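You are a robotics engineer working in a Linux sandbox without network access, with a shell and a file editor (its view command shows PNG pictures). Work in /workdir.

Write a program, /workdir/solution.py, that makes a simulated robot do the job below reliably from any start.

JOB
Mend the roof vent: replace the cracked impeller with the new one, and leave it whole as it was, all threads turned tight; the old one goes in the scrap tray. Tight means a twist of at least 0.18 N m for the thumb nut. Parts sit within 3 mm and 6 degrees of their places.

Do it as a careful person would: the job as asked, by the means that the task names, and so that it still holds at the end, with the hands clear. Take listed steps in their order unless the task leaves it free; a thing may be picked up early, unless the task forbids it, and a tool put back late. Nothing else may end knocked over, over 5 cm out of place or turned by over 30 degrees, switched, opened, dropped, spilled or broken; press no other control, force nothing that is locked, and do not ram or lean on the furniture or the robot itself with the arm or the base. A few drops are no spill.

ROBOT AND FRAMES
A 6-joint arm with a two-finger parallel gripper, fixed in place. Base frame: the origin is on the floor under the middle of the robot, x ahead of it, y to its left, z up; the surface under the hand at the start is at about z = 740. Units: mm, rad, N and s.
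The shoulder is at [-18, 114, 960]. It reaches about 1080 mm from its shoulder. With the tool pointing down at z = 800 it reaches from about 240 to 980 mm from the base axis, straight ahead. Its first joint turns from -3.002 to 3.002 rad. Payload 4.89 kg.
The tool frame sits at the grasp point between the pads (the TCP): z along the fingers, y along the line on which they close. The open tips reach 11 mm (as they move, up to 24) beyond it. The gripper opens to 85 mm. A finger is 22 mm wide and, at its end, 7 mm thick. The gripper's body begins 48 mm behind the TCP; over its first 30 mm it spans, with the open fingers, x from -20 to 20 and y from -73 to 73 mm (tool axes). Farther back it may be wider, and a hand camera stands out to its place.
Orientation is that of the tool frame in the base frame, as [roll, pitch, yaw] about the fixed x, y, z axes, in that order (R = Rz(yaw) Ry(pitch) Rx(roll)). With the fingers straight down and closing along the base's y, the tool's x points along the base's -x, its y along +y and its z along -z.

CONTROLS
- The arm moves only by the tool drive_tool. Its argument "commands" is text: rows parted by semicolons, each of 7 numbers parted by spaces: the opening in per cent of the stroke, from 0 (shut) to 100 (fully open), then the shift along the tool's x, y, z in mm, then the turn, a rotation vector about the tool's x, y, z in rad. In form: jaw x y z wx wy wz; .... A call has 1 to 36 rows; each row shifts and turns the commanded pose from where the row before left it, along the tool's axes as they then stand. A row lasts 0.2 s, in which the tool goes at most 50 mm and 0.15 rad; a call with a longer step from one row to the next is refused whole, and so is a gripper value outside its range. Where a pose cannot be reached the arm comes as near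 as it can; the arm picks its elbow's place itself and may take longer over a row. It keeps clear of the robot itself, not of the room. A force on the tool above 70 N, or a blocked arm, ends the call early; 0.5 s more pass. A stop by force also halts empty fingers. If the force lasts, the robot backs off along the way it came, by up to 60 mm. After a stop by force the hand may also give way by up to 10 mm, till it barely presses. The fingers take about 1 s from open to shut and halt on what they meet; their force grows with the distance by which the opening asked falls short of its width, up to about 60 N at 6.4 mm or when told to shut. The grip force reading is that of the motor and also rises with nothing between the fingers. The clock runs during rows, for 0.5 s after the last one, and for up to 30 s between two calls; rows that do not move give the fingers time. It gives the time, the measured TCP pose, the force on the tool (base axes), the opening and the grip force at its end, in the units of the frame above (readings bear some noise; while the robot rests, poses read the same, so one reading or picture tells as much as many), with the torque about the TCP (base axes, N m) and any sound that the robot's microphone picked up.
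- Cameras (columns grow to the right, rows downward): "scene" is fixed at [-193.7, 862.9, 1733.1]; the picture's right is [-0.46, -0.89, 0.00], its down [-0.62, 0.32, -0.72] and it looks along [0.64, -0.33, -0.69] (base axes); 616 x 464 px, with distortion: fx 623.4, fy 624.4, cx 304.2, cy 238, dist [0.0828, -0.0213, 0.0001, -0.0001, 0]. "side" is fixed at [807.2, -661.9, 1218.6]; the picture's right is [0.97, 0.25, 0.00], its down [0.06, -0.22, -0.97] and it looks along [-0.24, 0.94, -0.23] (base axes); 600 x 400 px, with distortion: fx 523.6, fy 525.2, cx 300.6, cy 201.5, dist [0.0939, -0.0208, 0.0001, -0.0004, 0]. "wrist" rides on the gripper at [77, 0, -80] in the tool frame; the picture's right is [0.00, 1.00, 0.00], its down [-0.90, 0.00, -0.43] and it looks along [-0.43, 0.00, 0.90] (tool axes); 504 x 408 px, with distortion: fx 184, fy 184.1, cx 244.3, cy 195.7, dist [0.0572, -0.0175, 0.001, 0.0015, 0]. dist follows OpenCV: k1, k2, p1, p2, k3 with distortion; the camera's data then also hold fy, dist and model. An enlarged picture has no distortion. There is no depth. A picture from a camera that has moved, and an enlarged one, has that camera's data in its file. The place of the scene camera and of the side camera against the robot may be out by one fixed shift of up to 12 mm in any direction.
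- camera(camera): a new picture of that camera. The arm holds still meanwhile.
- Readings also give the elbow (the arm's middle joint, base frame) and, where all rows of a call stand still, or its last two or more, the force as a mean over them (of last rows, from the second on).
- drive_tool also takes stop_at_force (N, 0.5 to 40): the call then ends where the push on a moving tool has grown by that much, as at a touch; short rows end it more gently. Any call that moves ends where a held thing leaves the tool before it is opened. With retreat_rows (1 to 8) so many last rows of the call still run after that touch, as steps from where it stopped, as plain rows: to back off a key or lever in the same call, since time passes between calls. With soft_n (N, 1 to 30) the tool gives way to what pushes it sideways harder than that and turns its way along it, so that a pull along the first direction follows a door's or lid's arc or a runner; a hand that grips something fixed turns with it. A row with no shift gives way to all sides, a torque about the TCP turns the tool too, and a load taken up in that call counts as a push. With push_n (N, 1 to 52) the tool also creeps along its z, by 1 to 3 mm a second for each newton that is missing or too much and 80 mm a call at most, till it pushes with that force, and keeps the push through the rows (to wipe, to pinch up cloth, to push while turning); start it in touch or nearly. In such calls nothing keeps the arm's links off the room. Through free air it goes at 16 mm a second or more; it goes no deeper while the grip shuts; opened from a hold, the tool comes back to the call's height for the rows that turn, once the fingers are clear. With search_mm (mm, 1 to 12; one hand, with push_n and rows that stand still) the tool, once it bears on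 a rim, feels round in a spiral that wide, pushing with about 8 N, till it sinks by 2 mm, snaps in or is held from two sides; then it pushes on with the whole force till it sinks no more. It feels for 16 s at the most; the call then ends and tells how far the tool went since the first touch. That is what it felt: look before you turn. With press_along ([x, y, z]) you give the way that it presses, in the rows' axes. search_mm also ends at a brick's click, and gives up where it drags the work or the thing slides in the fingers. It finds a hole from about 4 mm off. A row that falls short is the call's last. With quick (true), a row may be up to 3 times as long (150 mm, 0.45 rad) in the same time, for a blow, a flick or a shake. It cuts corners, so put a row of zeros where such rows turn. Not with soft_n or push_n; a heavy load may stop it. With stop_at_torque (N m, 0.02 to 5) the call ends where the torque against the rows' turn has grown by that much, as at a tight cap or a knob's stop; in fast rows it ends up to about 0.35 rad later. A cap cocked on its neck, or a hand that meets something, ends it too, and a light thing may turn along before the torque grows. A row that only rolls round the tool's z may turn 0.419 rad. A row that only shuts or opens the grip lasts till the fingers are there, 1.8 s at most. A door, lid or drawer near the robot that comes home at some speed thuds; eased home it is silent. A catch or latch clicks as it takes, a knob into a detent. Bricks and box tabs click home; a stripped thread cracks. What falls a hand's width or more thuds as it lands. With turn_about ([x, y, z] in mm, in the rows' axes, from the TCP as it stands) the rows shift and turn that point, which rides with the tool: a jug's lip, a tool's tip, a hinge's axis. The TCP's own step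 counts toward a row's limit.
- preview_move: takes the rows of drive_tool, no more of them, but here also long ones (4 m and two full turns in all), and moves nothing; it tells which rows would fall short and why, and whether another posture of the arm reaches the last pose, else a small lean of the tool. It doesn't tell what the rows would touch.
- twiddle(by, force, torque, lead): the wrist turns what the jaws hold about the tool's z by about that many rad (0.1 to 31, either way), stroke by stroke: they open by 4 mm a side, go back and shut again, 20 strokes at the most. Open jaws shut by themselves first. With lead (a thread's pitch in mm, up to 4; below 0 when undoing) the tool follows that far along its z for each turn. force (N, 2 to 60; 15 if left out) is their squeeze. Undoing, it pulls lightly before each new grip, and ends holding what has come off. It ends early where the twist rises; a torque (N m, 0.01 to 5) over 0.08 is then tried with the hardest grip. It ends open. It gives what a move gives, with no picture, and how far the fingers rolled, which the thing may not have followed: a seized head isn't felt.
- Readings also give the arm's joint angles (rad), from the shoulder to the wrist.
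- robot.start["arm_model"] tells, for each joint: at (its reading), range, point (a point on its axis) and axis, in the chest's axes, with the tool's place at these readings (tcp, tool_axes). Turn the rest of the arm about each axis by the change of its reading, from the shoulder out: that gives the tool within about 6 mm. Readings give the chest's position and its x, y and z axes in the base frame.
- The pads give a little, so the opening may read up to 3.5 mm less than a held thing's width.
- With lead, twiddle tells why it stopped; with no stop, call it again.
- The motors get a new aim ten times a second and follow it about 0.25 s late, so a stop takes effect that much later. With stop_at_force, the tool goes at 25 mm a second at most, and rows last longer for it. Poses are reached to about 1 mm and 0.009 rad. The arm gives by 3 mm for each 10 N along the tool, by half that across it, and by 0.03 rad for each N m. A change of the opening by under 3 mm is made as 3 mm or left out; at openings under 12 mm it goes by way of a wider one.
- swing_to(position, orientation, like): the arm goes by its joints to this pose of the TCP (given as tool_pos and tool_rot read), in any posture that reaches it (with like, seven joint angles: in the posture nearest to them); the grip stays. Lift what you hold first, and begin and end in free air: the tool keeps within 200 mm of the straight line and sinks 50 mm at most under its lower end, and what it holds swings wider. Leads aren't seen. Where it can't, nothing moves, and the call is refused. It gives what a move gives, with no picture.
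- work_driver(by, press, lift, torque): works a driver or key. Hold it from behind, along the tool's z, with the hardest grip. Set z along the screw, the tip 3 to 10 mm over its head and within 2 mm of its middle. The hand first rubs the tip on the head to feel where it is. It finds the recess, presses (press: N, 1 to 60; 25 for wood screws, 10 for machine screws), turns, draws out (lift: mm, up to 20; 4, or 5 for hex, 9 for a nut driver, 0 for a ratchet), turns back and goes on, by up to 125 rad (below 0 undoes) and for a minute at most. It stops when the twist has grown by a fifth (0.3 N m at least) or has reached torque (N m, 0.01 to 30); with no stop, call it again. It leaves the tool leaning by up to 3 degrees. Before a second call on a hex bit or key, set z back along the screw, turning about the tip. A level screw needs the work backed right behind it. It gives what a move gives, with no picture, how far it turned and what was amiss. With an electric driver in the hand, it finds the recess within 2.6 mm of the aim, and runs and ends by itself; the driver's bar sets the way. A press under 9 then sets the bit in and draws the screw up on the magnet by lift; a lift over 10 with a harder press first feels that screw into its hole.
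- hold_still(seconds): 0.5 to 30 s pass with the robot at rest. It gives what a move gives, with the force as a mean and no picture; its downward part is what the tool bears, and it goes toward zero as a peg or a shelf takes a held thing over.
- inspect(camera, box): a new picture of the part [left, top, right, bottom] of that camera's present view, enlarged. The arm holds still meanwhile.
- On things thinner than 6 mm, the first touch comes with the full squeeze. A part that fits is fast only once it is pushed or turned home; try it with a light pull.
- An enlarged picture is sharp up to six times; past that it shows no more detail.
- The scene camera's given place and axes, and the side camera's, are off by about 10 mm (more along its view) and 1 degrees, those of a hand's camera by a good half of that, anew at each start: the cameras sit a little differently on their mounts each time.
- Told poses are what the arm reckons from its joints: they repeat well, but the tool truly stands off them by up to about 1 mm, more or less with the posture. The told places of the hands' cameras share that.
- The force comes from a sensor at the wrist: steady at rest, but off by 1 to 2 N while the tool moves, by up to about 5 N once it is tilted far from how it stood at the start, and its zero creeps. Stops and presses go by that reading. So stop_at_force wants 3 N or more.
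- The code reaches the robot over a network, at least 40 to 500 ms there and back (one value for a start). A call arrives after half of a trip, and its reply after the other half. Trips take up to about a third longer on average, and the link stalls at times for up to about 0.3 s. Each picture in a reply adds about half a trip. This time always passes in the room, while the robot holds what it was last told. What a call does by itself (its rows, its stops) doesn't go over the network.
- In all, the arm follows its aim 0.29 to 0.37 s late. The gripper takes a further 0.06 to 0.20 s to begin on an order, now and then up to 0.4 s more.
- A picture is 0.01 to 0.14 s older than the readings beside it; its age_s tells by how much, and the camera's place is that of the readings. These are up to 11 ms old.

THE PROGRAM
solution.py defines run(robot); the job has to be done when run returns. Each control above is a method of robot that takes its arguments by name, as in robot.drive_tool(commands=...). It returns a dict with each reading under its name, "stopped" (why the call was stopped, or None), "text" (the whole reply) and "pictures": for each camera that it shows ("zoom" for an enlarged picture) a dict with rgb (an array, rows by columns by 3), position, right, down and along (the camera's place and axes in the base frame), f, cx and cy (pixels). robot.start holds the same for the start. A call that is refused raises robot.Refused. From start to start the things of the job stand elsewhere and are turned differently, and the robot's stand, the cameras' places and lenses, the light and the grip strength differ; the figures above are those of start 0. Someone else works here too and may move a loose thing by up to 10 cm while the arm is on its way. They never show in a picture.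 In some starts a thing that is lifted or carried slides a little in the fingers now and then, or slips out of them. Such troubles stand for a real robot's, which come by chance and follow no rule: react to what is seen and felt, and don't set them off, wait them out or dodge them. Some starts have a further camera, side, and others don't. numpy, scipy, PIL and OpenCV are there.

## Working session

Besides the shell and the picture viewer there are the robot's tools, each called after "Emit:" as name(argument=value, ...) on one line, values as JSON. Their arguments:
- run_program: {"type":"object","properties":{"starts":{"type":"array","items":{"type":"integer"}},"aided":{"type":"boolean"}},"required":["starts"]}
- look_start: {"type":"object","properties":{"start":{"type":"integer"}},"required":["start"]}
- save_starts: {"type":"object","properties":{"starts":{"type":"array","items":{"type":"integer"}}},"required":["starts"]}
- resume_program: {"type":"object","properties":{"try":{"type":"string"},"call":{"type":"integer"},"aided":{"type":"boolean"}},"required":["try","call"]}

Start 0 reads:
t: 0.0
tool_pos: [457.6, 434.4, 1094.4]
tool_rot: [3.14, 0.0, 3.142]
wrist_force: [0.1, -0.2, 0.1]
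torque: [0.03, 0.01, 0.01]
width: 85.1
grip_force: 0.0
joint angles: [0.6, 0.197, 0.0, 1.477, 1.676, 1.571, 0.6]
elbow: [125.0, 53.1, 1377.1]
chest position: [-0.1, 0.1, 959.9]
chest axes: [[1.0, 0.0, 0.0], [0.0, 1.0, 0.0], [0.0, 0.0, 1.0]]
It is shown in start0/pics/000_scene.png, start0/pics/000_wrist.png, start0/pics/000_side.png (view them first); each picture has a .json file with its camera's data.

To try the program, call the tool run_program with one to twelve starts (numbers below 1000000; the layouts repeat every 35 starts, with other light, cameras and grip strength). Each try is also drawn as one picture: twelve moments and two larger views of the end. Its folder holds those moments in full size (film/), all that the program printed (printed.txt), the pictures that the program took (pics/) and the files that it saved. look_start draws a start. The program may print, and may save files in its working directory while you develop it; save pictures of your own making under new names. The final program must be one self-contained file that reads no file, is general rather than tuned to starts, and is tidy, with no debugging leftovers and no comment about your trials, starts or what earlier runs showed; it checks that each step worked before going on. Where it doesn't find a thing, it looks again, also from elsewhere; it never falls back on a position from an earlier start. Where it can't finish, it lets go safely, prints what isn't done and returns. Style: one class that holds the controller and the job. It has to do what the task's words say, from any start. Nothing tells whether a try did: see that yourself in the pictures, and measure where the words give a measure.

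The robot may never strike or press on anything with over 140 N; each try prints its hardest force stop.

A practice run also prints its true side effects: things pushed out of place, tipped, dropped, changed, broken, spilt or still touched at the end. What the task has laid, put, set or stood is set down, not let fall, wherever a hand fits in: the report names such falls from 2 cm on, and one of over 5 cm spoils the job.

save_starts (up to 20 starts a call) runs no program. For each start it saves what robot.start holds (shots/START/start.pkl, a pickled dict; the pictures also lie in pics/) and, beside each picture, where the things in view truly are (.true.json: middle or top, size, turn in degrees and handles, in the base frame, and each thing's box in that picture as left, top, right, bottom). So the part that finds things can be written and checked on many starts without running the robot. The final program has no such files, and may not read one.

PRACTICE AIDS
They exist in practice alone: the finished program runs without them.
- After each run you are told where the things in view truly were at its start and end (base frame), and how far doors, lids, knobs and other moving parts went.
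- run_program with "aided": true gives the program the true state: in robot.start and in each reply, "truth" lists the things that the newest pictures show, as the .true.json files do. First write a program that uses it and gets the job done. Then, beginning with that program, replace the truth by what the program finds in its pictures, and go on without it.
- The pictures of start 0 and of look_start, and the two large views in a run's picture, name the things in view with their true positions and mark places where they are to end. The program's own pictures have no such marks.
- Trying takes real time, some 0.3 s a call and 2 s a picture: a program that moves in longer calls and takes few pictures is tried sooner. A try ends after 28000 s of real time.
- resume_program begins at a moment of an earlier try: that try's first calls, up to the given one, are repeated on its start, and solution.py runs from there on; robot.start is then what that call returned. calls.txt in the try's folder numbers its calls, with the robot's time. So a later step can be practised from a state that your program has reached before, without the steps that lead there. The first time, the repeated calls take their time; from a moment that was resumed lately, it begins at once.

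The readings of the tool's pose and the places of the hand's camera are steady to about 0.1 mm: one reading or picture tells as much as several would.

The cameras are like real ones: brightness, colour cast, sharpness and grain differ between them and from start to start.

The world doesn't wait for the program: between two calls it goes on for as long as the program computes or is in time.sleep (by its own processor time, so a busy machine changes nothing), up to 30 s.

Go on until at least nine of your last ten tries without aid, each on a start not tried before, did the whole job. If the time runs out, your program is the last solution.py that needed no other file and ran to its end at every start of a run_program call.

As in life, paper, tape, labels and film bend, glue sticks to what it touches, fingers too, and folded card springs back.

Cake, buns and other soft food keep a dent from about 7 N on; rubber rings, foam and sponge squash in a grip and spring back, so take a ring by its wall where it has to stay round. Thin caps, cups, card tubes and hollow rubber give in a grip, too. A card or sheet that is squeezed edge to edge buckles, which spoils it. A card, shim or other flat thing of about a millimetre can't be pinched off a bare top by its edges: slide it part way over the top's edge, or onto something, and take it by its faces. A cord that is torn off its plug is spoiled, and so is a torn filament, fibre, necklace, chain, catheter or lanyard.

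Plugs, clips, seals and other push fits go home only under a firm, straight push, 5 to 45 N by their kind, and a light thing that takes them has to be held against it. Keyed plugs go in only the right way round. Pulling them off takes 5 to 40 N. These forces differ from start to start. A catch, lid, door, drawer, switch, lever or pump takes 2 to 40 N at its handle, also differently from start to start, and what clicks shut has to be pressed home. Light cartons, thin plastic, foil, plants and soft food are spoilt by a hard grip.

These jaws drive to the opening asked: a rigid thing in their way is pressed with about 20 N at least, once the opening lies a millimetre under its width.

```bash
cd /workdir; ls -laR . | head -50; cat start0/pics/*.json; nproc; free -g; python3 -c "import cv2, scipy, numpy; print(cv2.__version__, scipy.__version__, numpy.__version__)"
```

```text
.:
total 16
drwxr-xr-x  4 agent agent 4096 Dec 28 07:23 .
drwxr-xr-x 22 root  root  4096 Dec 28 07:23 ..
drwxr-xr-x  2 agent agent 4096 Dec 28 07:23 pics
drwxr-xr-x  3 agent agent 4096 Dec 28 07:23 start0

./pics:
total 8
drwxr-xr-x 2 agent agent 4096 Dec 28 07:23 .
drwxr-xr-x 4 agent agent 4096 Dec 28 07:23 ..

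./start0:
total 12
drwxr-xr-x 3 agent agent 4096 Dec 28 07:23 .
drwxr-xr-x 4 agent agent 4096 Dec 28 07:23 ..
drwxr-xr-x 2 agent agent 4096 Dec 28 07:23 pics

./start0/pics:
total 1108
drwxr-xr-x 2 agent agent   4096 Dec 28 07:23 .
drwxr-xr-x 3 agent agent   4096 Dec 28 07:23 ..
-rw-r--r-- 1 agent agent    277 Jan  1  1970 000_scene.json
-rw-r--r-- 1 agent agent 438011 Jan  1  1970 000_scene.png
-rw-r--r-- 1 agent agent    275 Jan  1  1970 000_side.json
-rw-r--r-- 1 agent agent 358683 Jan  1  1970 000_side.png
-rw-r--r-- 1 agent agent    271 Jan  1  1970 000_wrist.json
-rw-r--r-- 1 agent agent 312241 Jan  1  1970 000_wrist.png
{"position": [-193.7, 862.9, 1733.1], "right": [-0.4608, -0.8875, 0.0], "down": [-0.6164, 0.3201, -0.7194], "along": [0.6385, -0.3315, -0.6946], "f": 623.4, "cx": 304.2, "cy": 238.0, "fy": 624.4, "dist": [0.0828, -0.0213, 0.0001, -0.0001, 0], "model": "radial", "age_s": 0.048}{"position": [807.2, -661.9, 1218.6], "right": [0.9684, 0.2496, 0.0], "down": [0.0575, -0.2229, -0.9731], "along": [-0.2429, 0.9423, -0.2302], "f": 523.6, "cx": 300.6, "cy": 201.5, "fy": 525.2, "dist": [0.0939, -0.0208, 0.0001, -0.0004, 0], "model": "radial", "age_s": 0.026}{"position": [379.7, 434.1, 1174.3], "right": [-0.0002, 1.0, 0.0023], "down": [0.9016, -0.0008, 0.4325], "along": [0.4325, 0.0021, -0.9016], "f": 184.0, "cx": 244.3, "cy": 195.7, "fy": 184.1, "dist": [0.0572, -0.0175, 0.001, 0.0015, 0], "model": "radial", "age_s": 0.015}2
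               total        used        free      shared  buff/cache   available
Mem:               3           0           3           0           0           3
Swap:              0           0           0
4.12.0 1.16.1 2.3.5
```

View /workdir/start0/pics/000_scene.png

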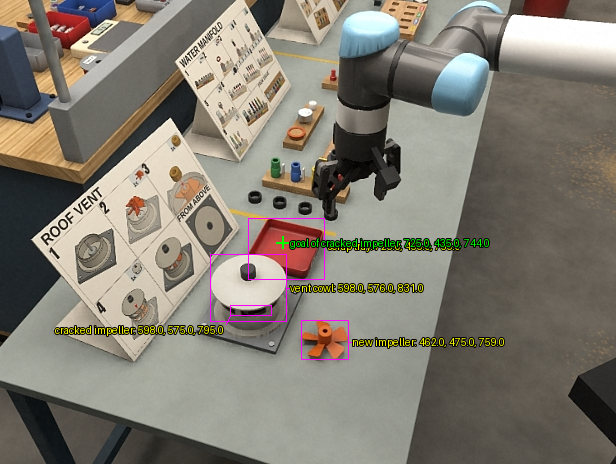

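View /workdir/start0/pics/000_wrist.png

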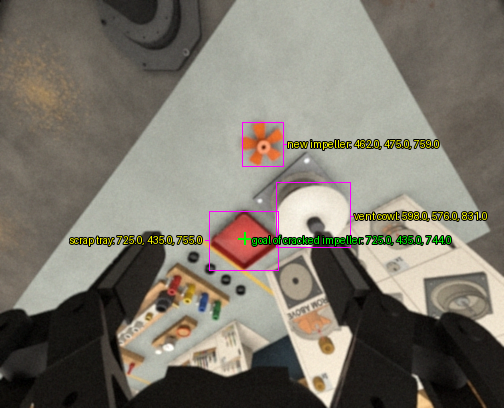

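View /workdir/start0/pics/000_side.png

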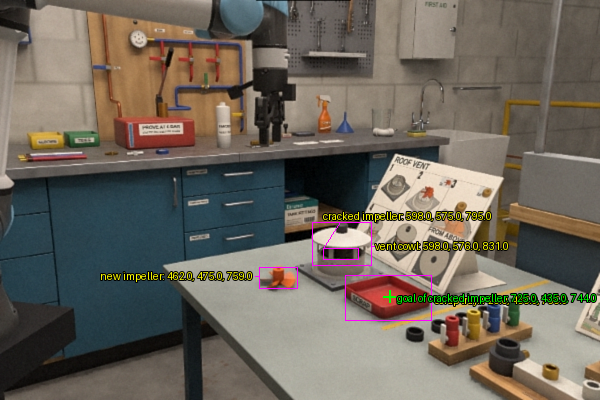

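Emit:
save_starts(starts=[0,1,2,3,4,5,6,7,8,9,10,11,12,13,14,15,16,17,18,19])

```text
shots/0: start.pkl, pics/000_scene.true.json, pics/000_wrist.true.json, pics/000_side.true.json
shots/1: start.pkl, pics/000_scene.true.json, pics/000_wrist.true.json, pics/000_side.true.json
shots/2: start.pkl, pics/000_scene.true.json, pics/000_wrist.true.json, pics/000_side.true.json
shots/3: start.pkl, pics/000_scene.true.json, pics/000_wrist.true.json, pics/000_side.true.json
shots/4: start.pkl, pics/000_scene.true.json, pics/000_wrist.true.json, pics/000_side.true.json
shots/5: start.pkl, pics/000_scene.true.json, pics/000_wrist.true.json, pics/000_side.true.json
shots/6: start.pkl, pics/000_scene.true.json, pics/000_wrist.true.json, pics/000_side.true.json
shots/7: start.pkl, pics/000_scene.true.json, pics/000_wrist.true.json, pics/000_side.true.json
shots/8: start.pkl, pics/000_scene.true.json, pics/000_wrist.true.json, pics/000_side.true.json
shots/9: start.pkl, pics/000_scene.true.json, pics/000_wrist.true.json, pics/000_side.true.json
shots/10: start.pkl, pics/000_scene.true.json, pics/000_wrist.true.json, pics/000_side.true.json
shots/11: start.pkl, pics/000_scene.true.json, pics/000_wrist.true.json, pics/000_side.true.json
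shots/12: start.pkl, pics/000_scene.true.json, pics/000_wrist.true.json, pics/000_side.true.json
shots/13: start.pkl, pics/000_scene.true.json, pics/000_wrist.true.json, pics/000_side.true.json
shots/14: start.pkl, pics/000_scene.true.json, pics/000_wrist.true.json, pics/000_side.true.json
shots/15: start.pkl, pics/000_scene.true.json, pics/000_wrist.true.json, pics/000_side.true.json
shots/16: start.pkl, pics/000_scene.true.json, pics/000_wrist.true.json, pics/000_side.true.json
shots/17: start.pkl, pics/000_scene.true.json, pics/000_wrist.true.json, pics/000_side.true.json
shots/18: start.pkl, pics/000_scene.true.json, pics/000_wrist.true.json, pics/000_side.true.json
shots/19: start.pkl, pics/000_scene.true.json, pics/000_wrist.true.json, pics/000_side.true.json
```

```bash
cd /workdir; ls -R shots | head -40; cat shots/0/pics/*.true.json; python3 -c "
import pickle
d=pickle.load(open('shots/0/start.pkl','rb'))
for k,v in d.items():
    if k!='pictures': print(k, repr(v))
for k,v in d['pictures'].items(): print(k,{a:(b if a!='rgb' else b.shape) for a,b in v.items()})
"
```

```text
shots:
0
1
10
11
12
13
14
15
16
17
18
19
2
3
4
5
6
7
8
9

shots/0:
pics
start.pkl

shots/0/pics:
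000_scene.json
000_scene.png
000_scene.true.json
000_side.json
000_side.png
000_side.true.json
000_wrist.json
000_wrist.png
000_wrist.true.json

shots/1:
pics
start.pkl
{"time_s": 0.0, "things": [{"name": "new impeller", "centre": [462.0, 475.0, 759.0], "size": [89.0, 93.0, 38.0], "yaw": -95.0, "tilt": 0, "foot_top_z": [740.0, 778.0], "box": [301, 320, 348, 359]}, {"name": "vent cowl", "centre": [598.0, 576.0, 831.0], "size": [148.0, 148.0, 85.0], "yaw": -45.0, "tilt": 0, "foot_top_z": [788.0, 873.0], "box": [210, 254, 286, 321]}, {"name": "cracked impeller", "centre": [598.0, 575.0, 795.0], "size": [89.0, 93.0, 38.0], "yaw": -45.0, "tilt": 0, "foot_top_z": [776.0, 814.0], "box": [230, 305, 271, 315]}, {"name": "scrap", "top": [725.0, 435.0, 744.0], "size": [134.0, 134.0], "yaw": -45.0}, {"name": "scrap tray", "centre": [725.0, 435.0, 755.0], "size": [140.0, 140.0, 30.0], "yaw": -45.0, "tilt": 0, "foot_top_z": [740.0, 770.0], "box": [248, 218, 324, 279]}]}{"time_s": 0.0, "things": [{"name": "new impeller", "centre": [462.0, 475.0, 759.0], "size": [89.0, 93.0, 38.0], "yaw": -95.0, "tilt": 0, "foot_top_z": [740.0, 778.0], "box": [259, 267, 297, 288]}, {"name": "vent cowl", "centre": [598.0, 576.0, 831.0], "size": [148.0, 148.0, 85.0], "yaw": -45.0, "tilt": 0, "foot_top_z": [788.0, 873.0], "box": [312, 222, 371, 265]}, {"name": "cracked impeller", "centre": [598.0, 575.0, 795.0], "size": [89.0, 93.0, 38.0], "yaw": -45.0, "tilt": 0, "foot_top_z": [776.0, 814.0], "box": [323, 248, 358, 259]}, {"name": "scrap", "top": [725.0, 435.0, 744.0], "size": [134.0, 134.0], "yaw": -45.0}, {"name": "scrap tray", "centre": [725.0, 435.0, 755.0], "size": [140.0, 140.0, 30.0], "yaw": -45.0, "tilt": 0, "foot_top_z": [740.0, 770.0], "box": [345, 275, 431, 320]}]}{"time_s": 0.0, "things": [{"name":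 "new impeller", "centre": [462.0, 475.0, 759.0], "size": [89.0, 93.0, 38.0], "yaw": -95.0, "tilt": 0, "foot_top_z": [740.0, 778.0], "box": [242, 122, 283, 166]}, {"name": "vent cowl", "centre": [598.0, 576.0, 831.0], "size": [148.0, 148.0, 85.0], "yaw": -45.0, "tilt": 0, "foot_top_z": [788.0, 873.0], "box": [276, 182, 350, 247]}, {"name": "cracked impeller", "centre": [598.0, 575.0, 795.0], "size": [89.0, 93.0, 38.0], "yaw": -45.0, "tilt": 0, "foot_top_z": [776.0, 814.0]}, {"name": "scrap", "top": [725.0, 435.0, 744.0], "size": [134.0, 134.0], "yaw": -45.0}, {"name": "scrap tray", "centre": [725.0, 435.0, 755.0], "size": [140.0, 140.0, 30.0], "yaw": -45.0, "tilt": 0, "foot_top_z": [740.0, 770.0], "box": [209, 211, 278, 270]}]}stopped None
text 't: 0.0\ntool_pos: [457.6, 434.4, 1094.4]\ntool_rot: [3.14, 0.0, 3.142]\nwrist_force: [0.1, -0.2, 0.1]\ntorque: [0.03, 0.01, 0.01]\nwidth: 85.1\ngrip_force: 0.0\njoint angles: [0.6, 0.197, 0.0, 1.477, 1.676, 1.571, 0.6]\nelbow: [125.0, 53.1, 1377.1]\nchest position: [-0.1, 0.1, 959.9]\nchest axes: [[1.0, 0.0, 0.0], [0.0, 1.0, 0.0], [0.0, 0.0, 1.0]]'
t 0.0
tool_pos [457.6, 434.4, 1094.4]
tool_rot [3.14, 0.0, 3.142]
wrist_force [0.1, -0.2, 0.1]
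torque [0.03, 0.01, 0.01]
width 85.1
grip_force 0.0
joint angles [0.6, 0.197, 0.0, 1.477, 1.676, 1.571, 0.6]
elbow [125.0, 53.1, 1377.1]
chest position [-0.1, 0.1, 959.9]
chest axes [[1.0, 0.0, 0.0], [0.0, 1.0, 0.0], [0.0, 0.0, 1.0]]
arm_model {'at': [0.60022, 0.19687, 0.0, 1.47725, 1.67517, 1.5701, 0.5997], 'range': [[-2.96706, 2.96706], [-1.65806, 1.95477], [0.0, 0.0], [0.03491, 2.86234], [-1.15192, 4.76475], [-2.96706, 2.96706], [-3.05433, 3.05433]], 'point': [[60.0, 0.0, 0.0], [-17.9, 113.9, 0.0], [-17.9, 113.9, 0.0], [124.7, 52.7, 416.8], [446.4, 273.0, 376.4], [374.7, 377.8, 376.4], [457.3, 434.4, 276.5]], 'axis': [[0.0, 0.0, 1.0], [-0.5648, 0.8252, 0.0], [0.0, 0.0, 0.0], [-0.5648, 0.8252, 0.0], [0.5648, -0.8252, 0.0], [-0.8252, -0.5648, -0.0011], [0.0006, 0.0012, -1.0]], 'slides': [False, False, False, False, False, False, False], 'tcp': [457.4, 434.5, 134.4], 'tool_axes': [[-1.0, -0.0005, -0.0006], [-0.0005, 1.0, 0.0012], [0.0006, 0.0012, -1.0]]}
scene {'position': array([-193.7,  862.9, 1733.1]), 'right': array([-0.4608, -0.8875,  0.    ]), 'down': array([-0.6164,  0.3201, -0.7194]), 'along': array([ 0.6385, -0.3315, -0.6946]), 'f': 623.4, 'cx': 304.2, 'cy': 238.0, 'fy': 624.4, 'dist': array([ 0.0828, -0.0213,  0.0001, -0.0001,  0.    ]), 'model': 'radial', 'age_s': 0.048, 'rgb': (464, 616, 3)}
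wrist {'position': array([ 379.7,  434.1, 1174.3]), 'right': array([-2.0e-04,  1.0e+00,  2.3e-03]), 'down': array([ 9.016e-01, -8.000e-04,  4.325e-01]), 'along': array([ 0.4325,  0.0021, -0.9016]), 'f': 184.0, 'cx': 244.3, 'cy': 195.7, 'fy': 184.1, 'dist': array([ 0.0572, -0.0175,  0.001 ,  0.0015,  0.    ]), 'model': 'radial', 'age_s': 0.015, 'rgb': (408, 504, 3)}
side {'position': array([ 807.2, -661.9, 1218.6]), 'right': array([0.9684, 0.2496, 0.    ]), 'down': array([ 0.0575, -0.2229, -0.9731]), 'along': array([-0.2429,  0.9423, -0.2302]), 'f': 523.6, 'cx': 300.6, 'cy': 201.5, 'fy': 525.2, 'dist': array([ 0.0939, -0.0208,  0.0001, -0.0004,  0.    ]), 'model': 'radial', 'age_s': 0.026, 'rgb': (400, 600, 3)}
```

Emit:
save_starts(starts=[20,21,22,23,24,25,26,27,28,29,30,31,32,33,34])

```text
shots/20: start.pkl, pics/000_scene.true.json, pics/000_wrist.true.json, pics/000_side.true.json
shots/21: start.pkl, pics/000_scene.true.json, pics/000_wrist.true.json, pics/000_side.true.json
shots/22: start.pkl, pics/000_scene.true.json, pics/000_wrist.true.json, pics/000_side.true.json
shots/23: start.pkl, pics/000_scene.true.json, pics/000_wrist.true.json, pics/000_side.true.json
shots/24: start.pkl, pics/000_scene.true.json, pics/000_wrist.true.json, pics/000_side.true.json
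shots/25: start.pkl, pics/000_scene.true.json, pics/000_wrist.true.json, pics/000_side.true.json
shots/26: start.pkl, pics/000_scene.true.json, pics/000_wrist.true.json, pics/000_side.true.json
shots/27: start.pkl, pics/000_scene.true.json, pics/000_wrist.true.json, pics/000_side.true.json
shots/28: start.pkl, pics/000_scene.true.json, pics/000_wrist.true.json, pics/000_side.true.json
shots/29: start.pkl, pics/000_scene.true.json, pics/000_wrist.true.json, pics/000_side.true.json
shots/30: start.pkl, pics/000_scene.true.json, pics/000_wrist.true.json, pics/000_side.true.json
shots/31: start.pkl, pics/000_scene.true.json, pics/000_wrist.true.json, pics/000_side.true.json
shots/32: start.pkl, pics/000_scene.true.json, pics/000_wrist.true.json, pics/000_side.true.json
shots/33: start.pkl, pics/000_scene.true.json, pics/000_wrist.true.json, pics/000_side.true.json
shots/34: start.pkl, pics/000_scene.true.json, pics/000_wrist.true.json, pics/000_side.true.json
```

```bash
cd /workdir; mkdir -p dev; cat > dev/mont.py <<'E'
import pickle,sys,cv2,numpy as np,json
def mont(ims,cols,w=None):
    h=max(i.shape[0] for i in ims); W=max(i.shape[1] for i in ims)
    rows=(len(ims)+cols-1)//cols
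    out=np.zeros((rows*h,cols*W,3),np.uint8)
    for k,i in enumerate(ims):
        out[(k//cols)*h:(k//cols)*h+i.shape[0],(k%cols)*W:(k%cols)*W+i.shape[1]]=i
    return out
if __name__=='__main__':
    for cam in ['scene','wrist']:
        for b in range(0,35,9):
            ims=[]
            for s in range(b,min(b+9,35)):
                d=pickle.load(open(f'shots/{s}/start.pkl','rb'))
                im=d['pictures'][cam]['rgb'][:,:,::-1].copy()
                cv2.putText(im,str(s),(5,25),0,0.9,(0,255,255),2)
                ims.append(im)
            cv2.imwrite(f'dev/m_{cam}_{b}.png',mont(ims,3))
    for s in range(35):
        d=pickle.load(open(f'shots/{s}/start.pkl','rb'))
        th={}
        for c in d['pictures']:
            for t in json.load(open(f'shots/{s}/pics/000_{c}.true.json'))['things']: th[t['name']]=t
        print(s,list(d['pictures']),d['tool_pos'],d['tool_rot'],d['joint angles'][0], d['chest position'])
        for n,t in th.items():
            if n!='scrap':print('    ',n,t.get('centre'),t['size'],t['yaw'],t.get('foot_top_z'))
E
python3 dev/mont.py
```

```text
0 ['scene', 'wrist', 'side'] [457.6, 434.4, 1094.4] [3.14, 0.0, 3.142] 0.6 [-0.1, 0.1, 959.9]
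     new impeller [462.0, 475.0, 759.0] [89.0, 93.0, 38.0] -95.0 [740.0, 778.0]
     vent cowl [598.0, 576.0, 831.0] [148.0, 148.0, 85.0] -45.0 [788.0, 873.0]
     cracked impeller [598.0, 575.0, 795.0] [89.0, 93.0, 38.0] -45.0 [776.0, 814.0]
     scrap tray [725.0, 435.0, 755.0] [140.0, 140.0, 30.0] -45.0 [740.0, 770.0]
1 ['scene', 'wrist', 'side'] [215.8, 533.5, 1063.4] [-3.142, 0.0, -3.142] 1.044 [0.1, -0.2, 960.1]
     new impeller [357.0, 739.0, 759.0] [89.0, 93.0, 38.0] -54.0 [740.0, 778.0]
     vent cowl [491.0, 612.0, 831.0] [148.0, 148.0, 85.0] -45.0 [788.0, 873.0]
     cracked impeller [492.0, 611.0, 795.0] [89.0, 93.0, 38.0] -45.0 [776.0, 814.0]
2 ['scene', 'wrist', 'side'] [475.4, 139.7, 1146.6] [-3.142, 0.0, 3.141] 0.014 [-0.0, -0.1, 960.1]
     new impeller [538.0, 726.0, 759.0] [89.0, 93.0, 38.0] 45.0 [740.0, 778.0]
     vent cowl [704.0, 612.0, 831.0] [148.0, 148.0, 85.0] -45.0 [788.0, 873.0]
     cracked impeller [705.0, 611.0, 795.0] [89.0, 93.0, 38.0] -45.0 [776.0, 814.0]
3 ['scene', 'wrist', 'side'] [534.9, 78.4, 1156.5] [-3.142, 0.0, -3.14] -0.119 [-0.1, -0.0, 960.1]
     new impeller [410.0, 746.0, 759.0] [89.0, 93.0, 38.0] 128.0 [740.0, 778.0]
     vent cowl [562.0, 683.0, 831.0] [148.0, 148.0, 85.0] -45.0 [788.0, 873.0]
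     cracked impeller [563.0, 682.0, 795.0] [89.0, 93.0, 38.0] -45.0 [776.0, 814.0]
4 ['scene', 'wrist', 'side'] [546.9, 201.3, 1068.3] [3.141, 0.0, 3.142] 0.136 [0.0, 0.1, 960.0]
     new impeller [558.0, 758.0, 759.0] [89.0, 93.0, 38.0] 161.0 [740.0, 778.0]
     vent cowl [704.0, 612.0, 831.0] [148.0, 148.0, 85.0] -45.0 [788.0, 873.0]
     cracked impeller [705.0, 611.0, 795.0] [89.0, 93.0, 38.0] -45.0 [776.0, 814.0]
5 ['scene', 'wrist', 'side'] [381.3, 460.5, 1101.0] [-3.142, 0.0, -3.142] 0.721 [-0.1, 0.1, 960.1]
     new impeller [450.0, 483.0, 759.0] [89.0, 93.0, 38.0] 97.0 [740.0, 778.0]
     vent cowl [668.0, 506.0, 831.0] [148.0, 148.0, 85.0] -45.0 [788.0, 873.0]
     cracked impeller [669.0, 505.0, 795.0] [89.0, 93.0, 38.0] -45.0 [776.0, 814.0]
6 ['scene', 'wrist', 'side'] [556.1, 74.4, 1080.7] [3.142, 0.0, -3.14] -0.122 [0.0, -0.1, 960.1]
     new impeller [510.0, 722.0, 759.0] [89.0, 93.0, 38.0] -9.0 [740.0, 778.0]
     vent cowl [668.0, 647.0, 831.0] [148.0, 148.0, 85.0] -45.0 [788.0, 873.0]
     cracked impeller [669.0, 646.0, 795.0] [89.0, 93.0, 38.0] -45.0 [776.0, 814.0]
7 ['scene', 'wrist', 'side'] [530.9, 180.6, 1077.8] [-3.141, 0.0, 3.142] 0.098 [-0.0, 0.2, 960.0]
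     new impeller [509.0, 692.0, 759.0] [89.0, 93.0, 38.0] 0.0 [740.0, 778.0]
     vent cowl [704.0, 612.0, 831.0] [148.0, 148.0, 85.0] -45.0 [788.0, 873.0]
     cracked impeller [705.0, 611.0, 795.0] [89.0, 93.0, 38.0] -45.0 [776.0, 814.0]
8 ['scene', 'wrist', 'side'] [389.4, 443.2, 1118.2] [3.14, 0.0, -3.14] 0.686 [-0.0, 0.1, 960.0]
     new impeller [529.0, 699.0, 759.0] [89.0, 93.0, 38.0] 96.0 [740.0, 778.0]
     vent cowl [703.0, 612.0, 831.0] [148.0, 148.0, 85.0] -45.0 [788.0, 873.0]
     cracked impeller [704.0, 611.0, 795.0] [89.0, 93.0, 38.0] -45.0 [776.0, 814.0]
9 ['scene', 'wrist', 'side'] [571.1, 34.2, 1125.9] [-3.142, 0.0, -3.142] -0.199 [-0.1, -0.0, 959.8]
     new impeller [538.0, 691.0, 759.0] [89.0, 93.0, 38.0] 29.0 [740.0, 778.0]
     vent cowl [703.0, 612.0, 831.0] [148.0, 148.0, 85.0] -45.0 [788.0, 873.0]
     cracked impeller [704.0, 611.0, 795.0] [89.0, 93.0, 38.0] -45.0 [776.0, 814.0]
10 ['scene', 'wrist', 'side'] [79.7, 503.6, 1067.0] [-3.14, 0.0, 3.142] 1.262 [0.1, -0.0, 960.0]
     new impeller [362.0, 549.0, 759.0] [89.0, 93.0, 38.0] 41.0 [740.0, 778.0]
     vent cowl [598.0, 647.0, 831.0] [148.0, 148.0, 85.0] -45.0 [788.0, 873.0]
     cracked impeller [598.0, 646.0, 795.0] [89.0, 93.0, 38.0] -45.0 [776.0, 814.0]
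11 ['scene', 'wrist', 'side'] [147.7, 540.7, 1112.4] [3.142, 0.0, 3.141] 1.162 [0.0, -0.0, 959.9]
     new impeller [452.0, 632.0, 759.0] [89.0, 93.0, 38.0] -104.0 [740.0, 778.0]
     vent cowl [598.0, 506.0, 831.0] [148.0, 148.0, 85.0] -45.0 [788.0, 873.0]
     cracked impeller [598.0, 505.0, 795.0] [89.0, 93.0, 38.0] -45.0 [776.0, 814.0]
12 ['scene', 'wrist', 'side'] [502.6, 106.7, 1108.4] [3.14, 0.0, -3.139] -0.063 [-0.0, -0.1, 960.0]
     new impeller [500.0, 657.0, 759.0] [89.0, 93.0, 38.0] 37.0 [740.0, 778.0]
     vent cowl [668.0, 577.0, 831.0] [148.0, 148.0, 85.0] -45.0 [788.0, 873.0]
     cracked impeller [669.0, 576.0, 795.0] [89.0, 93.0, 38.0] -45.0 [776.0, 814.0]
13 ['scene', 'wrist', 'side'] [269.9, 504.5, 1138.7] [-3.141, 0.0, -3.142] 0.929 [-0.1, 0.0, 959.9]
     new impeller [406.0, 784.0, 759.0] [89.0, 93.0, 38.0] 25.0 [740.0, 778.0]
     vent cowl [527.0, 647.0, 831.0] [148.0, 148.0, 85.0] -45.0 [788.0, 873.0]
     cracked impeller [528.0, 646.0, 795.0] [89.0, 93.0, 38.0] -45.0 [776.0, 814.0]
14 ['scene', 'wrist', 'side'] [410.1, 420.1, 1060.0] [-3.141, 0.0, 3.141] 0.628 [-0.0, 0.1, 960.0]
     new impeller [543.0, 783.0, 759.0] [89.0, 93.0, 38.0] -122.0 [740.0, 778.0]
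     vent cowl [633.0, 612.0, 831.0] [148.0, 148.0, 85.0] -45.0 [788.0, 873.0]
     cracked impeller [634.0, 611.0, 795.0] [89.0, 93.0, 38.0] -45.0 [776.0, 814.0]
15 ['scene', 'wrist', 'side'] [455.2, 96.1, 1156.0] [3.141, 0.002, -3.14] -0.098 [-0.0, -0.0, 959.9]
     new impeller [462.0, 673.0, 759.0] [89.0, 93.0, 38.0] 98.0 [740.0, 778.0]
     vent cowl [668.0, 647.0, 831.0] [148.0, 148.0, 85.0] -45.0 [788.0, 873.0]
     cracked impeller [669.0, 646.0, 795.0] [89.0, 93.0, 38.0] -45.0 [776.0, 814.0]
16 ['scene', 'wrist', 'side'] [528.3, 208.7, 1136.9] [-3.14, 0.0, -3.14] 0.155 [0.0, -0.1, 959.8]
     new impeller [386.0, 663.0, 759.0] [89.0, 93.0, 38.0] 98.0 [740.0, 778.0]
     vent cowl [598.0, 647.0, 831.0] [148.0, 148.0, 85.0] -45.0 [788.0, 873.0]
     cracked impeller [598.0, 646.0, 795.0] [89.0, 93.0, 38.0] -45.0 [776.0, 814.0]
17 ['scene', 'wrist', 'side'] [369.6, 484.0, 1136.9] [3.141, 0.0, -3.141] 0.766 [-0.0, -0.0, 960.1]
     new impeller [286.0, 524.0, 759.0] [89.0, 93.0, 38.0] 40.0 [740.0, 778.0]
     vent cowl [527.0, 576.0, 831.0] [148.0, 148.0, 85.0] -45.0 [788.0, 873.0]
     cracked impeller [528.0, 575.0, 795.0] [89.0, 93.0, 38.0] -45.0 [776.0, 814.0]
18 ['scene', 'wrist', 'side'] [426.2, 284.3, 1131.3] [3.142, 0.0, -3.141] 0.367 [-0.1, -0.1, 959.8]
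     new impeller [503.0, 812.0, 759.0] [89.0, 93.0, 38.0] 122.0 [740.0, 778.0]
     vent cowl [598.0, 647.0, 831.0] [148.0, 148.0, 85.0] -45.0 [788.0, 873.0]
     cracked impeller [598.0, 646.0, 795.0] [89.0, 93.0, 38.0] -45.0 [776.0, 814.0]
19 ['scene', 'wrist', 'side'] [414.9, 346.0, 1124.2] [3.142, -0.002, -3.141] 0.499 [-0.1, 0.0, 959.8]
     new impeller [431.0, 769.0, 759.0] [89.0, 93.0, 38.0] -136.0 [740.0, 778.0]
     vent cowl [527.0, 576.0, 831.0] [148.0, 148.0, 85.0] -45.0 [788.0, 873.0]
     cracked impeller [528.0, 575.0, 795.0] [89.0, 93.0, 38.0] -45.0 [776.0, 814.0]
20 ['scene', 'wrist', 'side'] [351.8, 457.1, 1115.4] [-3.141, -0.002, -3.14] 0.752 [0.0, -0.1, 960.1]
     new impeller [436.0, 768.0, 759.0] [89.0, 93.0, 38.0] -18.0 [740.0, 778.0]
     vent cowl [598.0, 647.0, 831.0] [148.0, 148.0, 85.0] -45.0 [788.0, 873.0]
     cracked impeller [598.0, 646.0, 795.0] [89.0, 93.0, 38.0] -45.0 [776.0, 814.0]
21 ['scene', 'wrist', 'side'] [555.8, 72.7, 1055.9] [3.141, 0.001, -3.141] -0.126 [0.1, 0.0, 959.9]
     new impeller [544.0, 712.0, 759.0] [89.0, 93.0, 38.0] -81.0 [740.0, 778.0]
     vent cowl [633.0, 541.0, 831.0] [148.0, 148.0, 85.0] -45.0 [788.0, 873.0]
     cracked impeller [634.0, 540.0, 795.0] [89.0, 93.0, 38.0] -45.0 [776.0, 814.0]
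     lock collar [827.0, 248.0, 748.0] [34.0, 34.0, 16.0] -45.0 [740.0, 756.0]
     red valve [887.0, 194.0, 779.0] [26.0, 36.0, 67.0] -45.0 [746.0, 813.0]
22 ['scene', 'wrist', 'side'] [559.6, 32.8, 1116.0] [3.142, 0.002, -3.141] -0.206 [0.0, 0.2, 960.1]
     new impeller [385.0, 648.0, 759.0] [89.0, 93.0, 38.0] 76.0 [740.0, 778.0]
     vent cowl [598.0, 576.0, 831.0] [148.0, 148.0, 85.0] -45.0 [788.0, 873.0]
     cracked impeller [598.0, 575.0, 795.0] [89.0, 93.0, 38.0] -45.0 [776.0, 814.0]
23 ['scene', 'wrist', 'side'] [43.5, 586.5, 1080.1] [3.141, 0.0, -3.142] 1.368 [0.0, 0.1, 960.1]
     new impeller [432.0, 525.0, 759.0] [89.0, 93.0, 38.0] 85.0 [740.0, 778.0]
     vent cowl [598.0, 647.0, 831.0] [148.0, 148.0, 85.0] -45.0 [788.0, 873.0]
     cracked impeller [598.0, 646.0, 795.0] [89.0, 93.0, 38.0] -45.0 [776.0, 814.0]
24 ['scene', 'wrist', 'side'] [86.4, 622.0, 1060.2] [3.142, 0.0, 3.141] 1.311 [-0.1, -0.0, 960.0]
     new impeller [571.0, 699.0, 759.0] [89.0, 93.0, 38.0] 153.0 [740.0, 778.0]
     vent cowl [704.0, 541.0, 831.0] [148.0, 148.0, 85.0] -45.0 [788.0, 873.0]
     cracked impeller [705.0, 540.0, 795.0] [89.0, 93.0, 38.0] -45.0 [776.0, 814.0]
25 ['scene', 'wrist', 'side'] [26.9, 553.1, 1135.8] [3.14, 0.0, -3.14] 1.386 [0.1, -0.1, 960.0]
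     new impeller [469.0, 824.0, 759.0] [89.0, 93.0, 38.0] -63.0 [740.0, 778.0]
     vent cowl [597.0, 647.0, 831.0] [148.0, 148.0, 85.0] -45.0 [788.0, 873.0]
     cracked impeller [598.0, 646.0, 795.0] [89.0, 93.0, 38.0] -45.0 [776.0, 814.0]
26 ['scene', 'wrist', 'side'] [559.9, -24.8, 1101.6] [-3.142, 0.0, -3.142] -0.321 [-0.0, -0.1, 960.1]
     new impeller [526.0, 637.0, 759.0] [89.0, 93.0, 38.0] 75.0 [740.0, 778.0]
     vent cowl [668.0, 506.0, 831.0] [148.0, 148.0, 85.0] -45.0 [788.0, 873.0]
     cracked impeller [669.0, 505.0, 795.0] [89.0, 93.0, 38.0] -45.0 [776.0, 814.0]
27 ['scene', 'wrist', 'side'] [280.4, 478.5, 1118.9] [3.141, 0.0, -3.141] 0.881 [0.0, -0.0, 960.1]
     new impeller [521.0, 760.0, 759.0] [89.0, 93.0, 38.0] 81.0 [740.0, 778.0]
     vent cowl [668.0, 647.0, 831.0] [148.0, 148.0, 85.0] -45.0 [788.0, 873.0]
     cracked impeller [669.0, 646.0, 795.0] [89.0, 93.0, 38.0] -45.0 [776.0, 814.0]
28 ['scene', 'wrist', 'side'] [241.4, 452.8, 1144.2] [3.141, 0.0, 3.141] 0.913 [0.0, 0.1, 959.9]
     new impeller [604.0, 624.0, 759.0] [89.0, 93.0, 38.0] -9.0 [740.0, 778.0]
     vent cowl [704.0, 541.0, 831.0] [148.0, 148.0, 85.0] -45.0 [788.0, 873.0]
     cracked impeller [705.0, 540.0, 795.0] [89.0, 93.0, 38.0] -45.0 [776.0, 814.0]
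29 ['scene', 'wrist', 'side'] [412.6, 415.3, 1149.5] [-3.141, 0.0, -3.14] 0.618 [-0.1, -0.0, 959.9]
     new impeller [376.0, 518.0, 759.0] [89.0, 93.0, 38.0] -133.0 [740.0, 778.0]
     vent cowl [562.0, 541.0, 831.0] [148.0, 148.0, 85.0] -45.0 [788.0, 873.0]
     cracked impeller [563.0, 540.0, 795.0] [89.0, 93.0, 38.0] -45.0 [776.0, 814.0]
30 ['scene', 'wrist', 'side'] [375.2, 227.6, 1070.2] [3.138, 0.0, 3.138] 0.271 [0.2, 0.1, 960.0]
     new impeller [418.0, 589.0, 759.0] [89.0, 93.0, 38.0] 79.0 [740.0, 778.0]
     vent cowl [633.0, 541.0, 831.0] [148.0, 148.0, 85.0] -45.0 [788.0, 873.0]
     cracked impeller [634.0, 540.0, 795.0] [89.0, 93.0, 38.0] -45.0 [776.0, 814.0]
31 ['scene', 'wrist', 'side'] [176.9, 410.6, 1080.3] [-3.141, 0.0, -3.142] 0.974 [0.1, -0.0, 960.1]
     new impeller [410.0, 533.0, 759.0] [89.0, 93.0, 38.0] -128.0 [740.0, 778.0]
     vent cowl [562.0, 612.0, 831.0] [148.0, 148.0, 85.0] -45.0 [788.0, 873.0]
     cracked impeller [563.0, 611.0, 795.0] [89.0, 93.0, 38.0] -45.0 [776.0, 814.0]
32 ['scene', 'wrist', 'side'] [102.2, 551.3, 1107.6] [3.142, -0.002, -3.14] 1.25 [0.1, -0.0, 960.1]
     new impeller [467.0, 646.0, 759.0] [89.0, 93.0, 38.0] 117.0 [740.0, 778.0]
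     vent cowl [668.0, 576.0, 831.0] [148.0, 148.0, 85.0] -45.0 [788.0, 873.0]
     cracked impeller [669.0, 575.0, 795.0] [89.0, 93.0, 38.0] -45.0 [776.0, 814.0]
33 ['scene', 'wrist', 'side'] [498.3, 407.6, 1075.9] [3.142, 0.0, -3.142] 0.524 [0.1, 0.0, 959.9]
     new impeller [438.0, 734.0, 759.0] [89.0, 93.0, 38.0] 28.0 [740.0, 778.0]
     vent cowl [598.0, 647.0, 831.0] [148.0, 148.0, 85.0] -45.0 [788.0, 873.0]
     cracked impeller [598.0, 646.0, 795.0] [89.0, 93.0, 38.0] -45.0 [776.0, 814.0]
     scrap tray [725.0, 506.0, 755.0] [140.0, 140.0, 30.0] -45.0 [740.0, 770.0]
     lock collar [792.0, 354.0, 748.0] [34.0, 34.0, 16.0] -45.0 [740.0, 756.0]
34 ['scene', 'wrist', 'side'] [74.5, 467.2, 1052.2] [-3.14, 0.0, 3.142] 1.25 [0.0, 0.0, 960.1]
     new impeller [488.0, 707.0, 759.0] [89.0, 93.0, 38.0] 69.0 [740.0, 778.0]
     vent cowl [598.0, 576.0, 831.0] [148.0, 148.0, 85.0] -45.0 [788.0, 873.0]
     cracked impeller [598.0, 575.0, 795.0] [89.0, 93.0, 38.0] -45.0 [776.0, 814.0]
```

View /workdir/dev/m_scene_0.png

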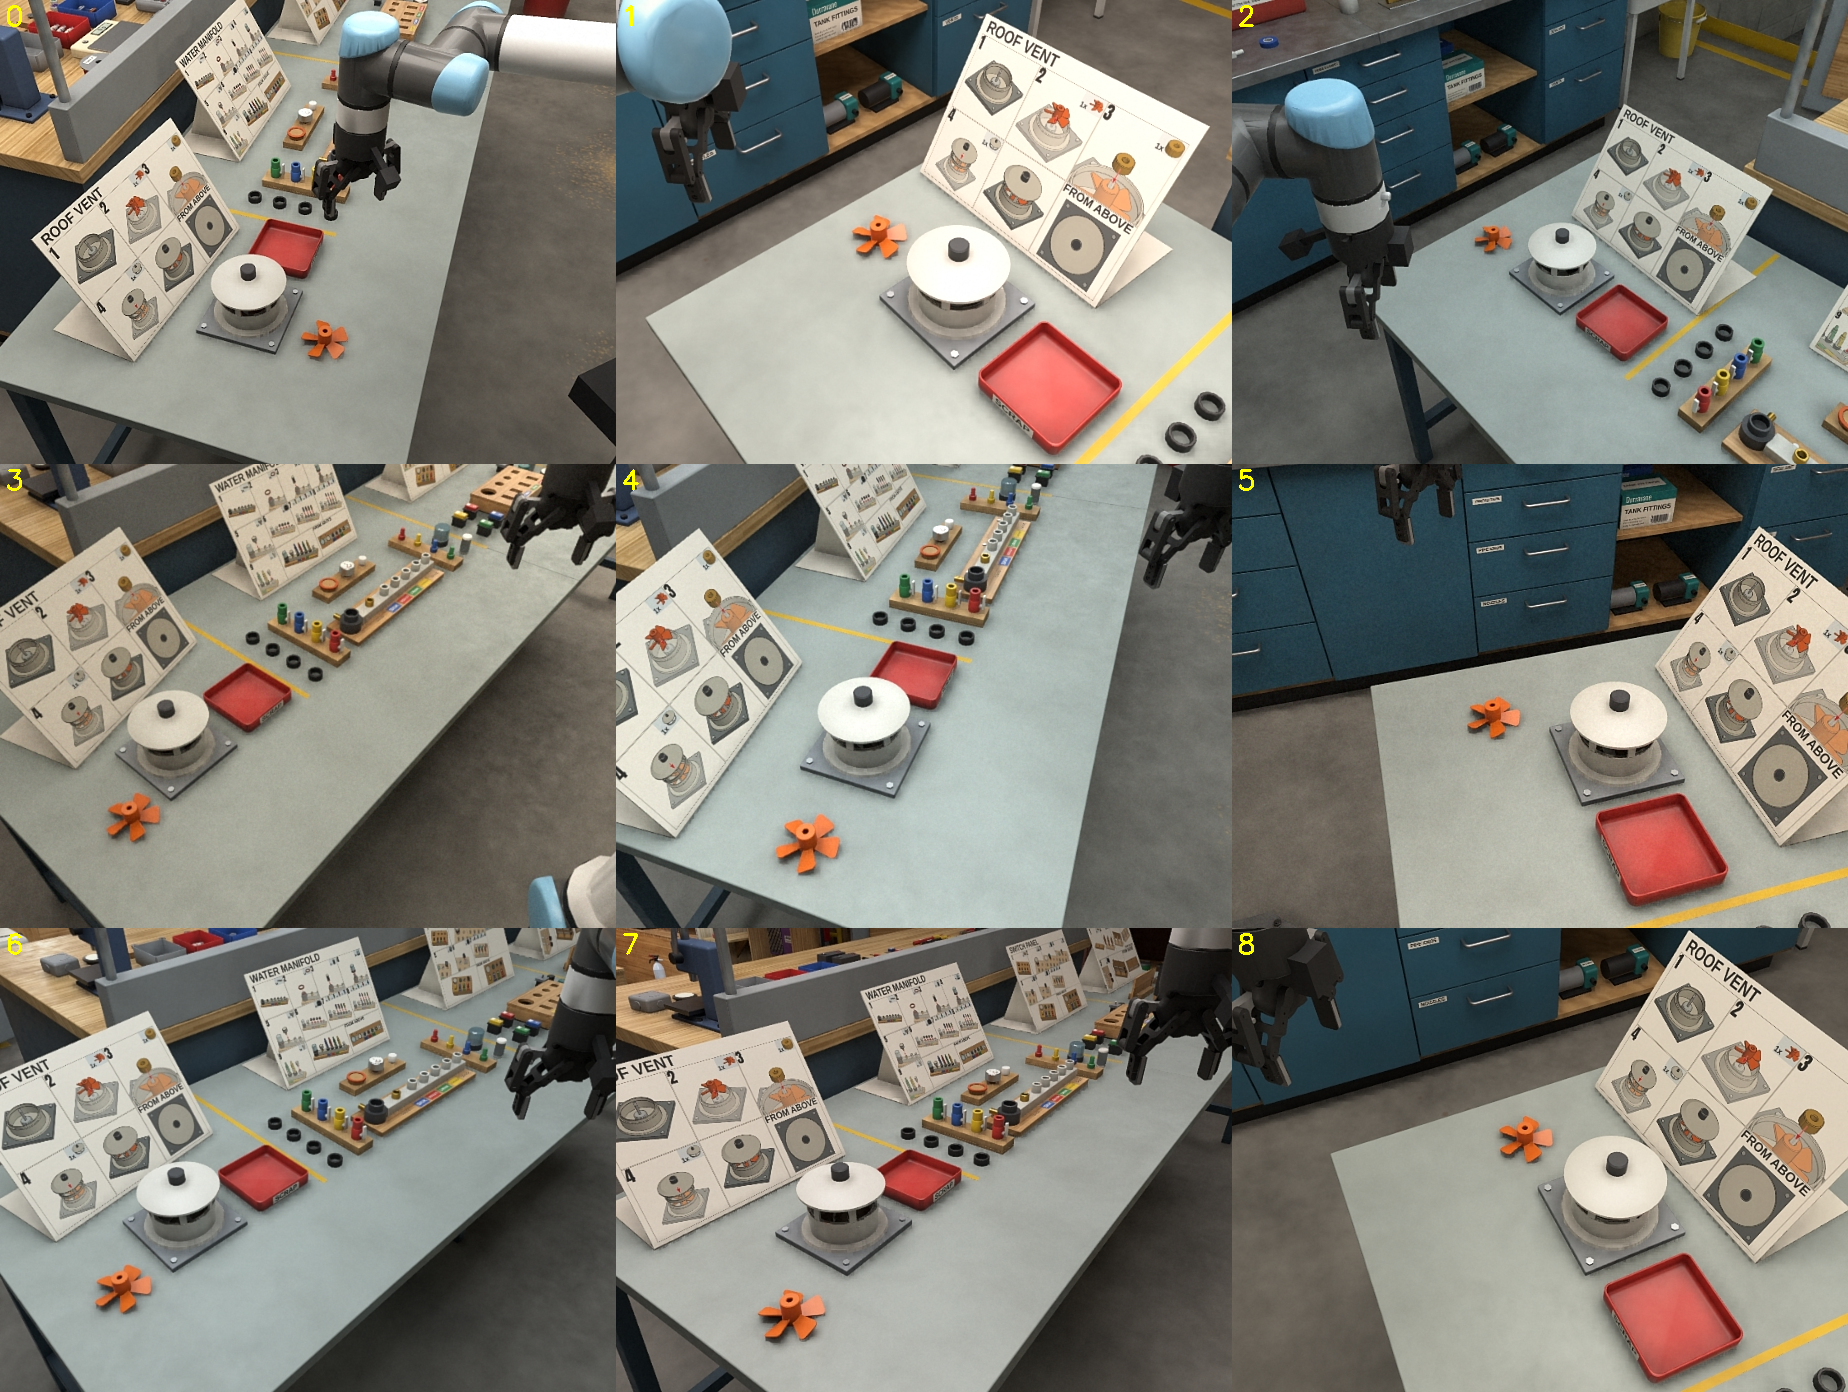

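View /workdir/dev/m_wrist_0.png

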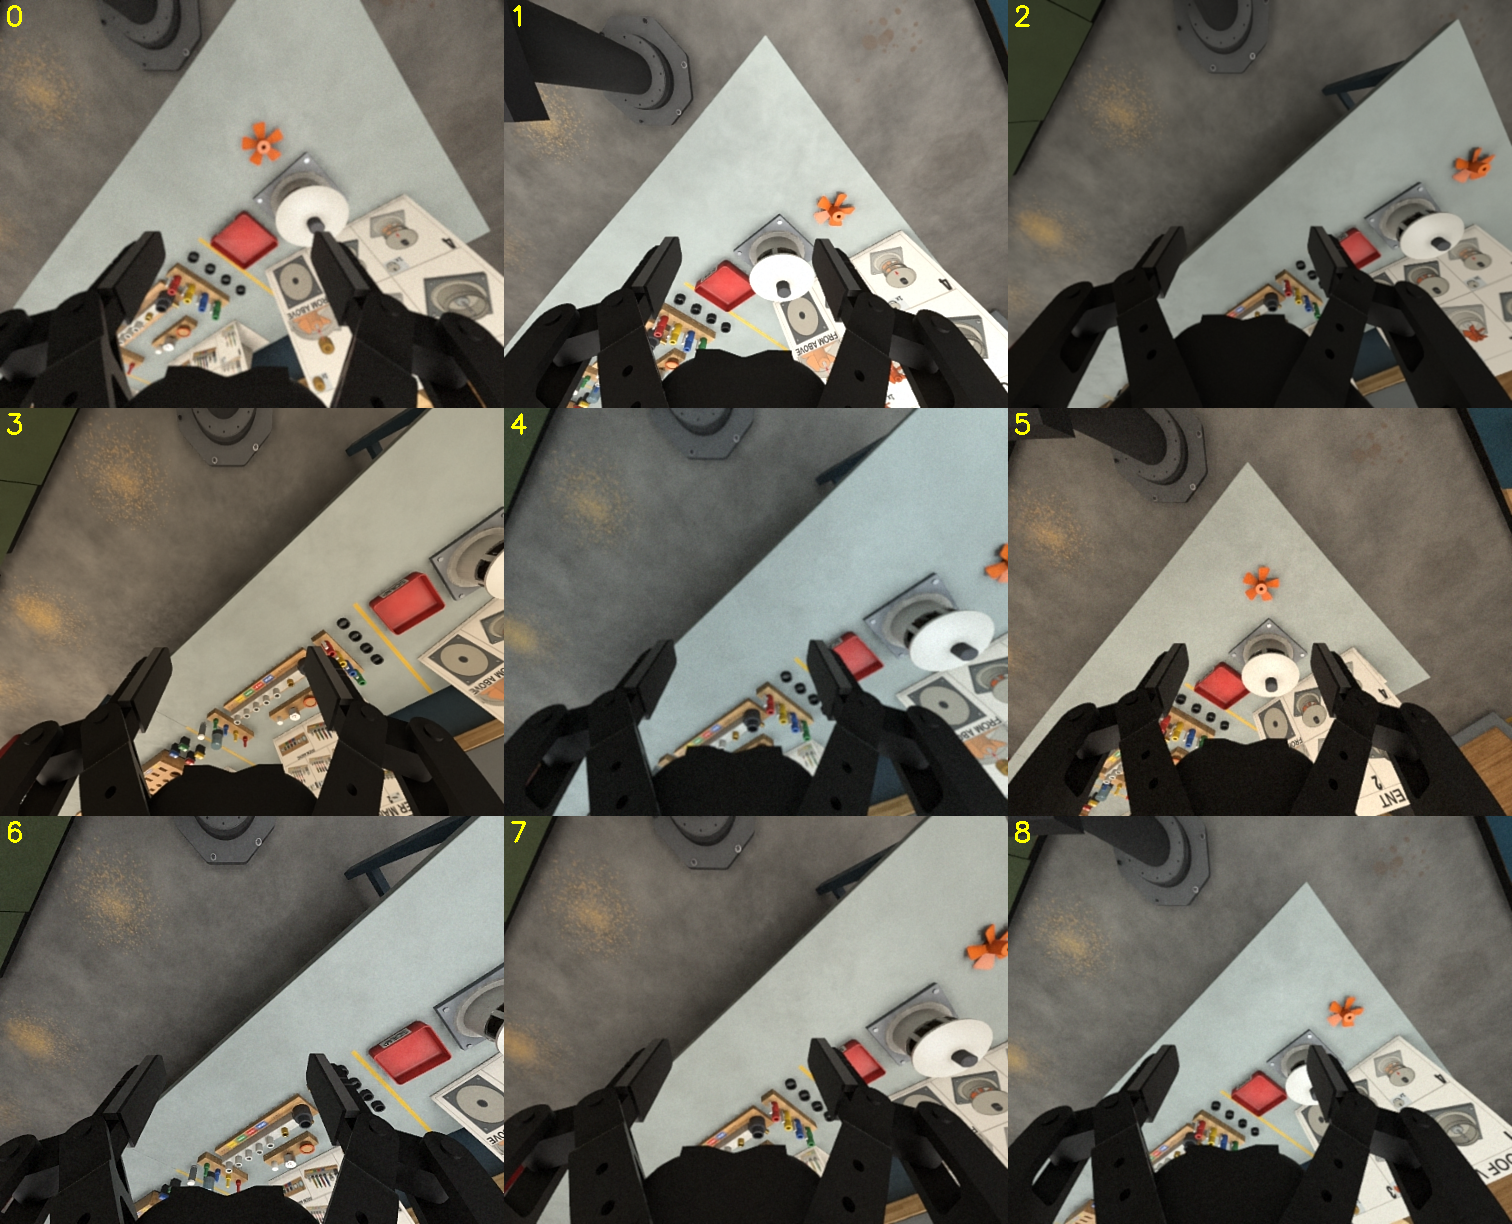

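```bash
cd /workdir; cat > solution.py <<'E'
import numpy as np, cv2
from scipy.spatial.transform import Rotation as Ro
def run(robot):
    print([m for m in dir(robot) if not m.startswith('_')])
    for i,b in enumerate([[320,20,420,120],[390,70,500,170],[460,110,590,230],[310,110,400,200],[370,150,450,240],[430,180,520,290],[250,210,430,380],[225,200,305,270]]):
        r=robot.inspect(camera='scene',box=b)
        if i==0:
            print(r['text']); print({k:(v if k!='pictures' else {a:{c:(d if c!='rgb' else d.shape) for c,d in b.items()} for a,b in v.items()}) for k,v in r.items()})
    r=robot.inspect(camera='side',box=[0,0,600,400])
E
```

```text
(no output)
```

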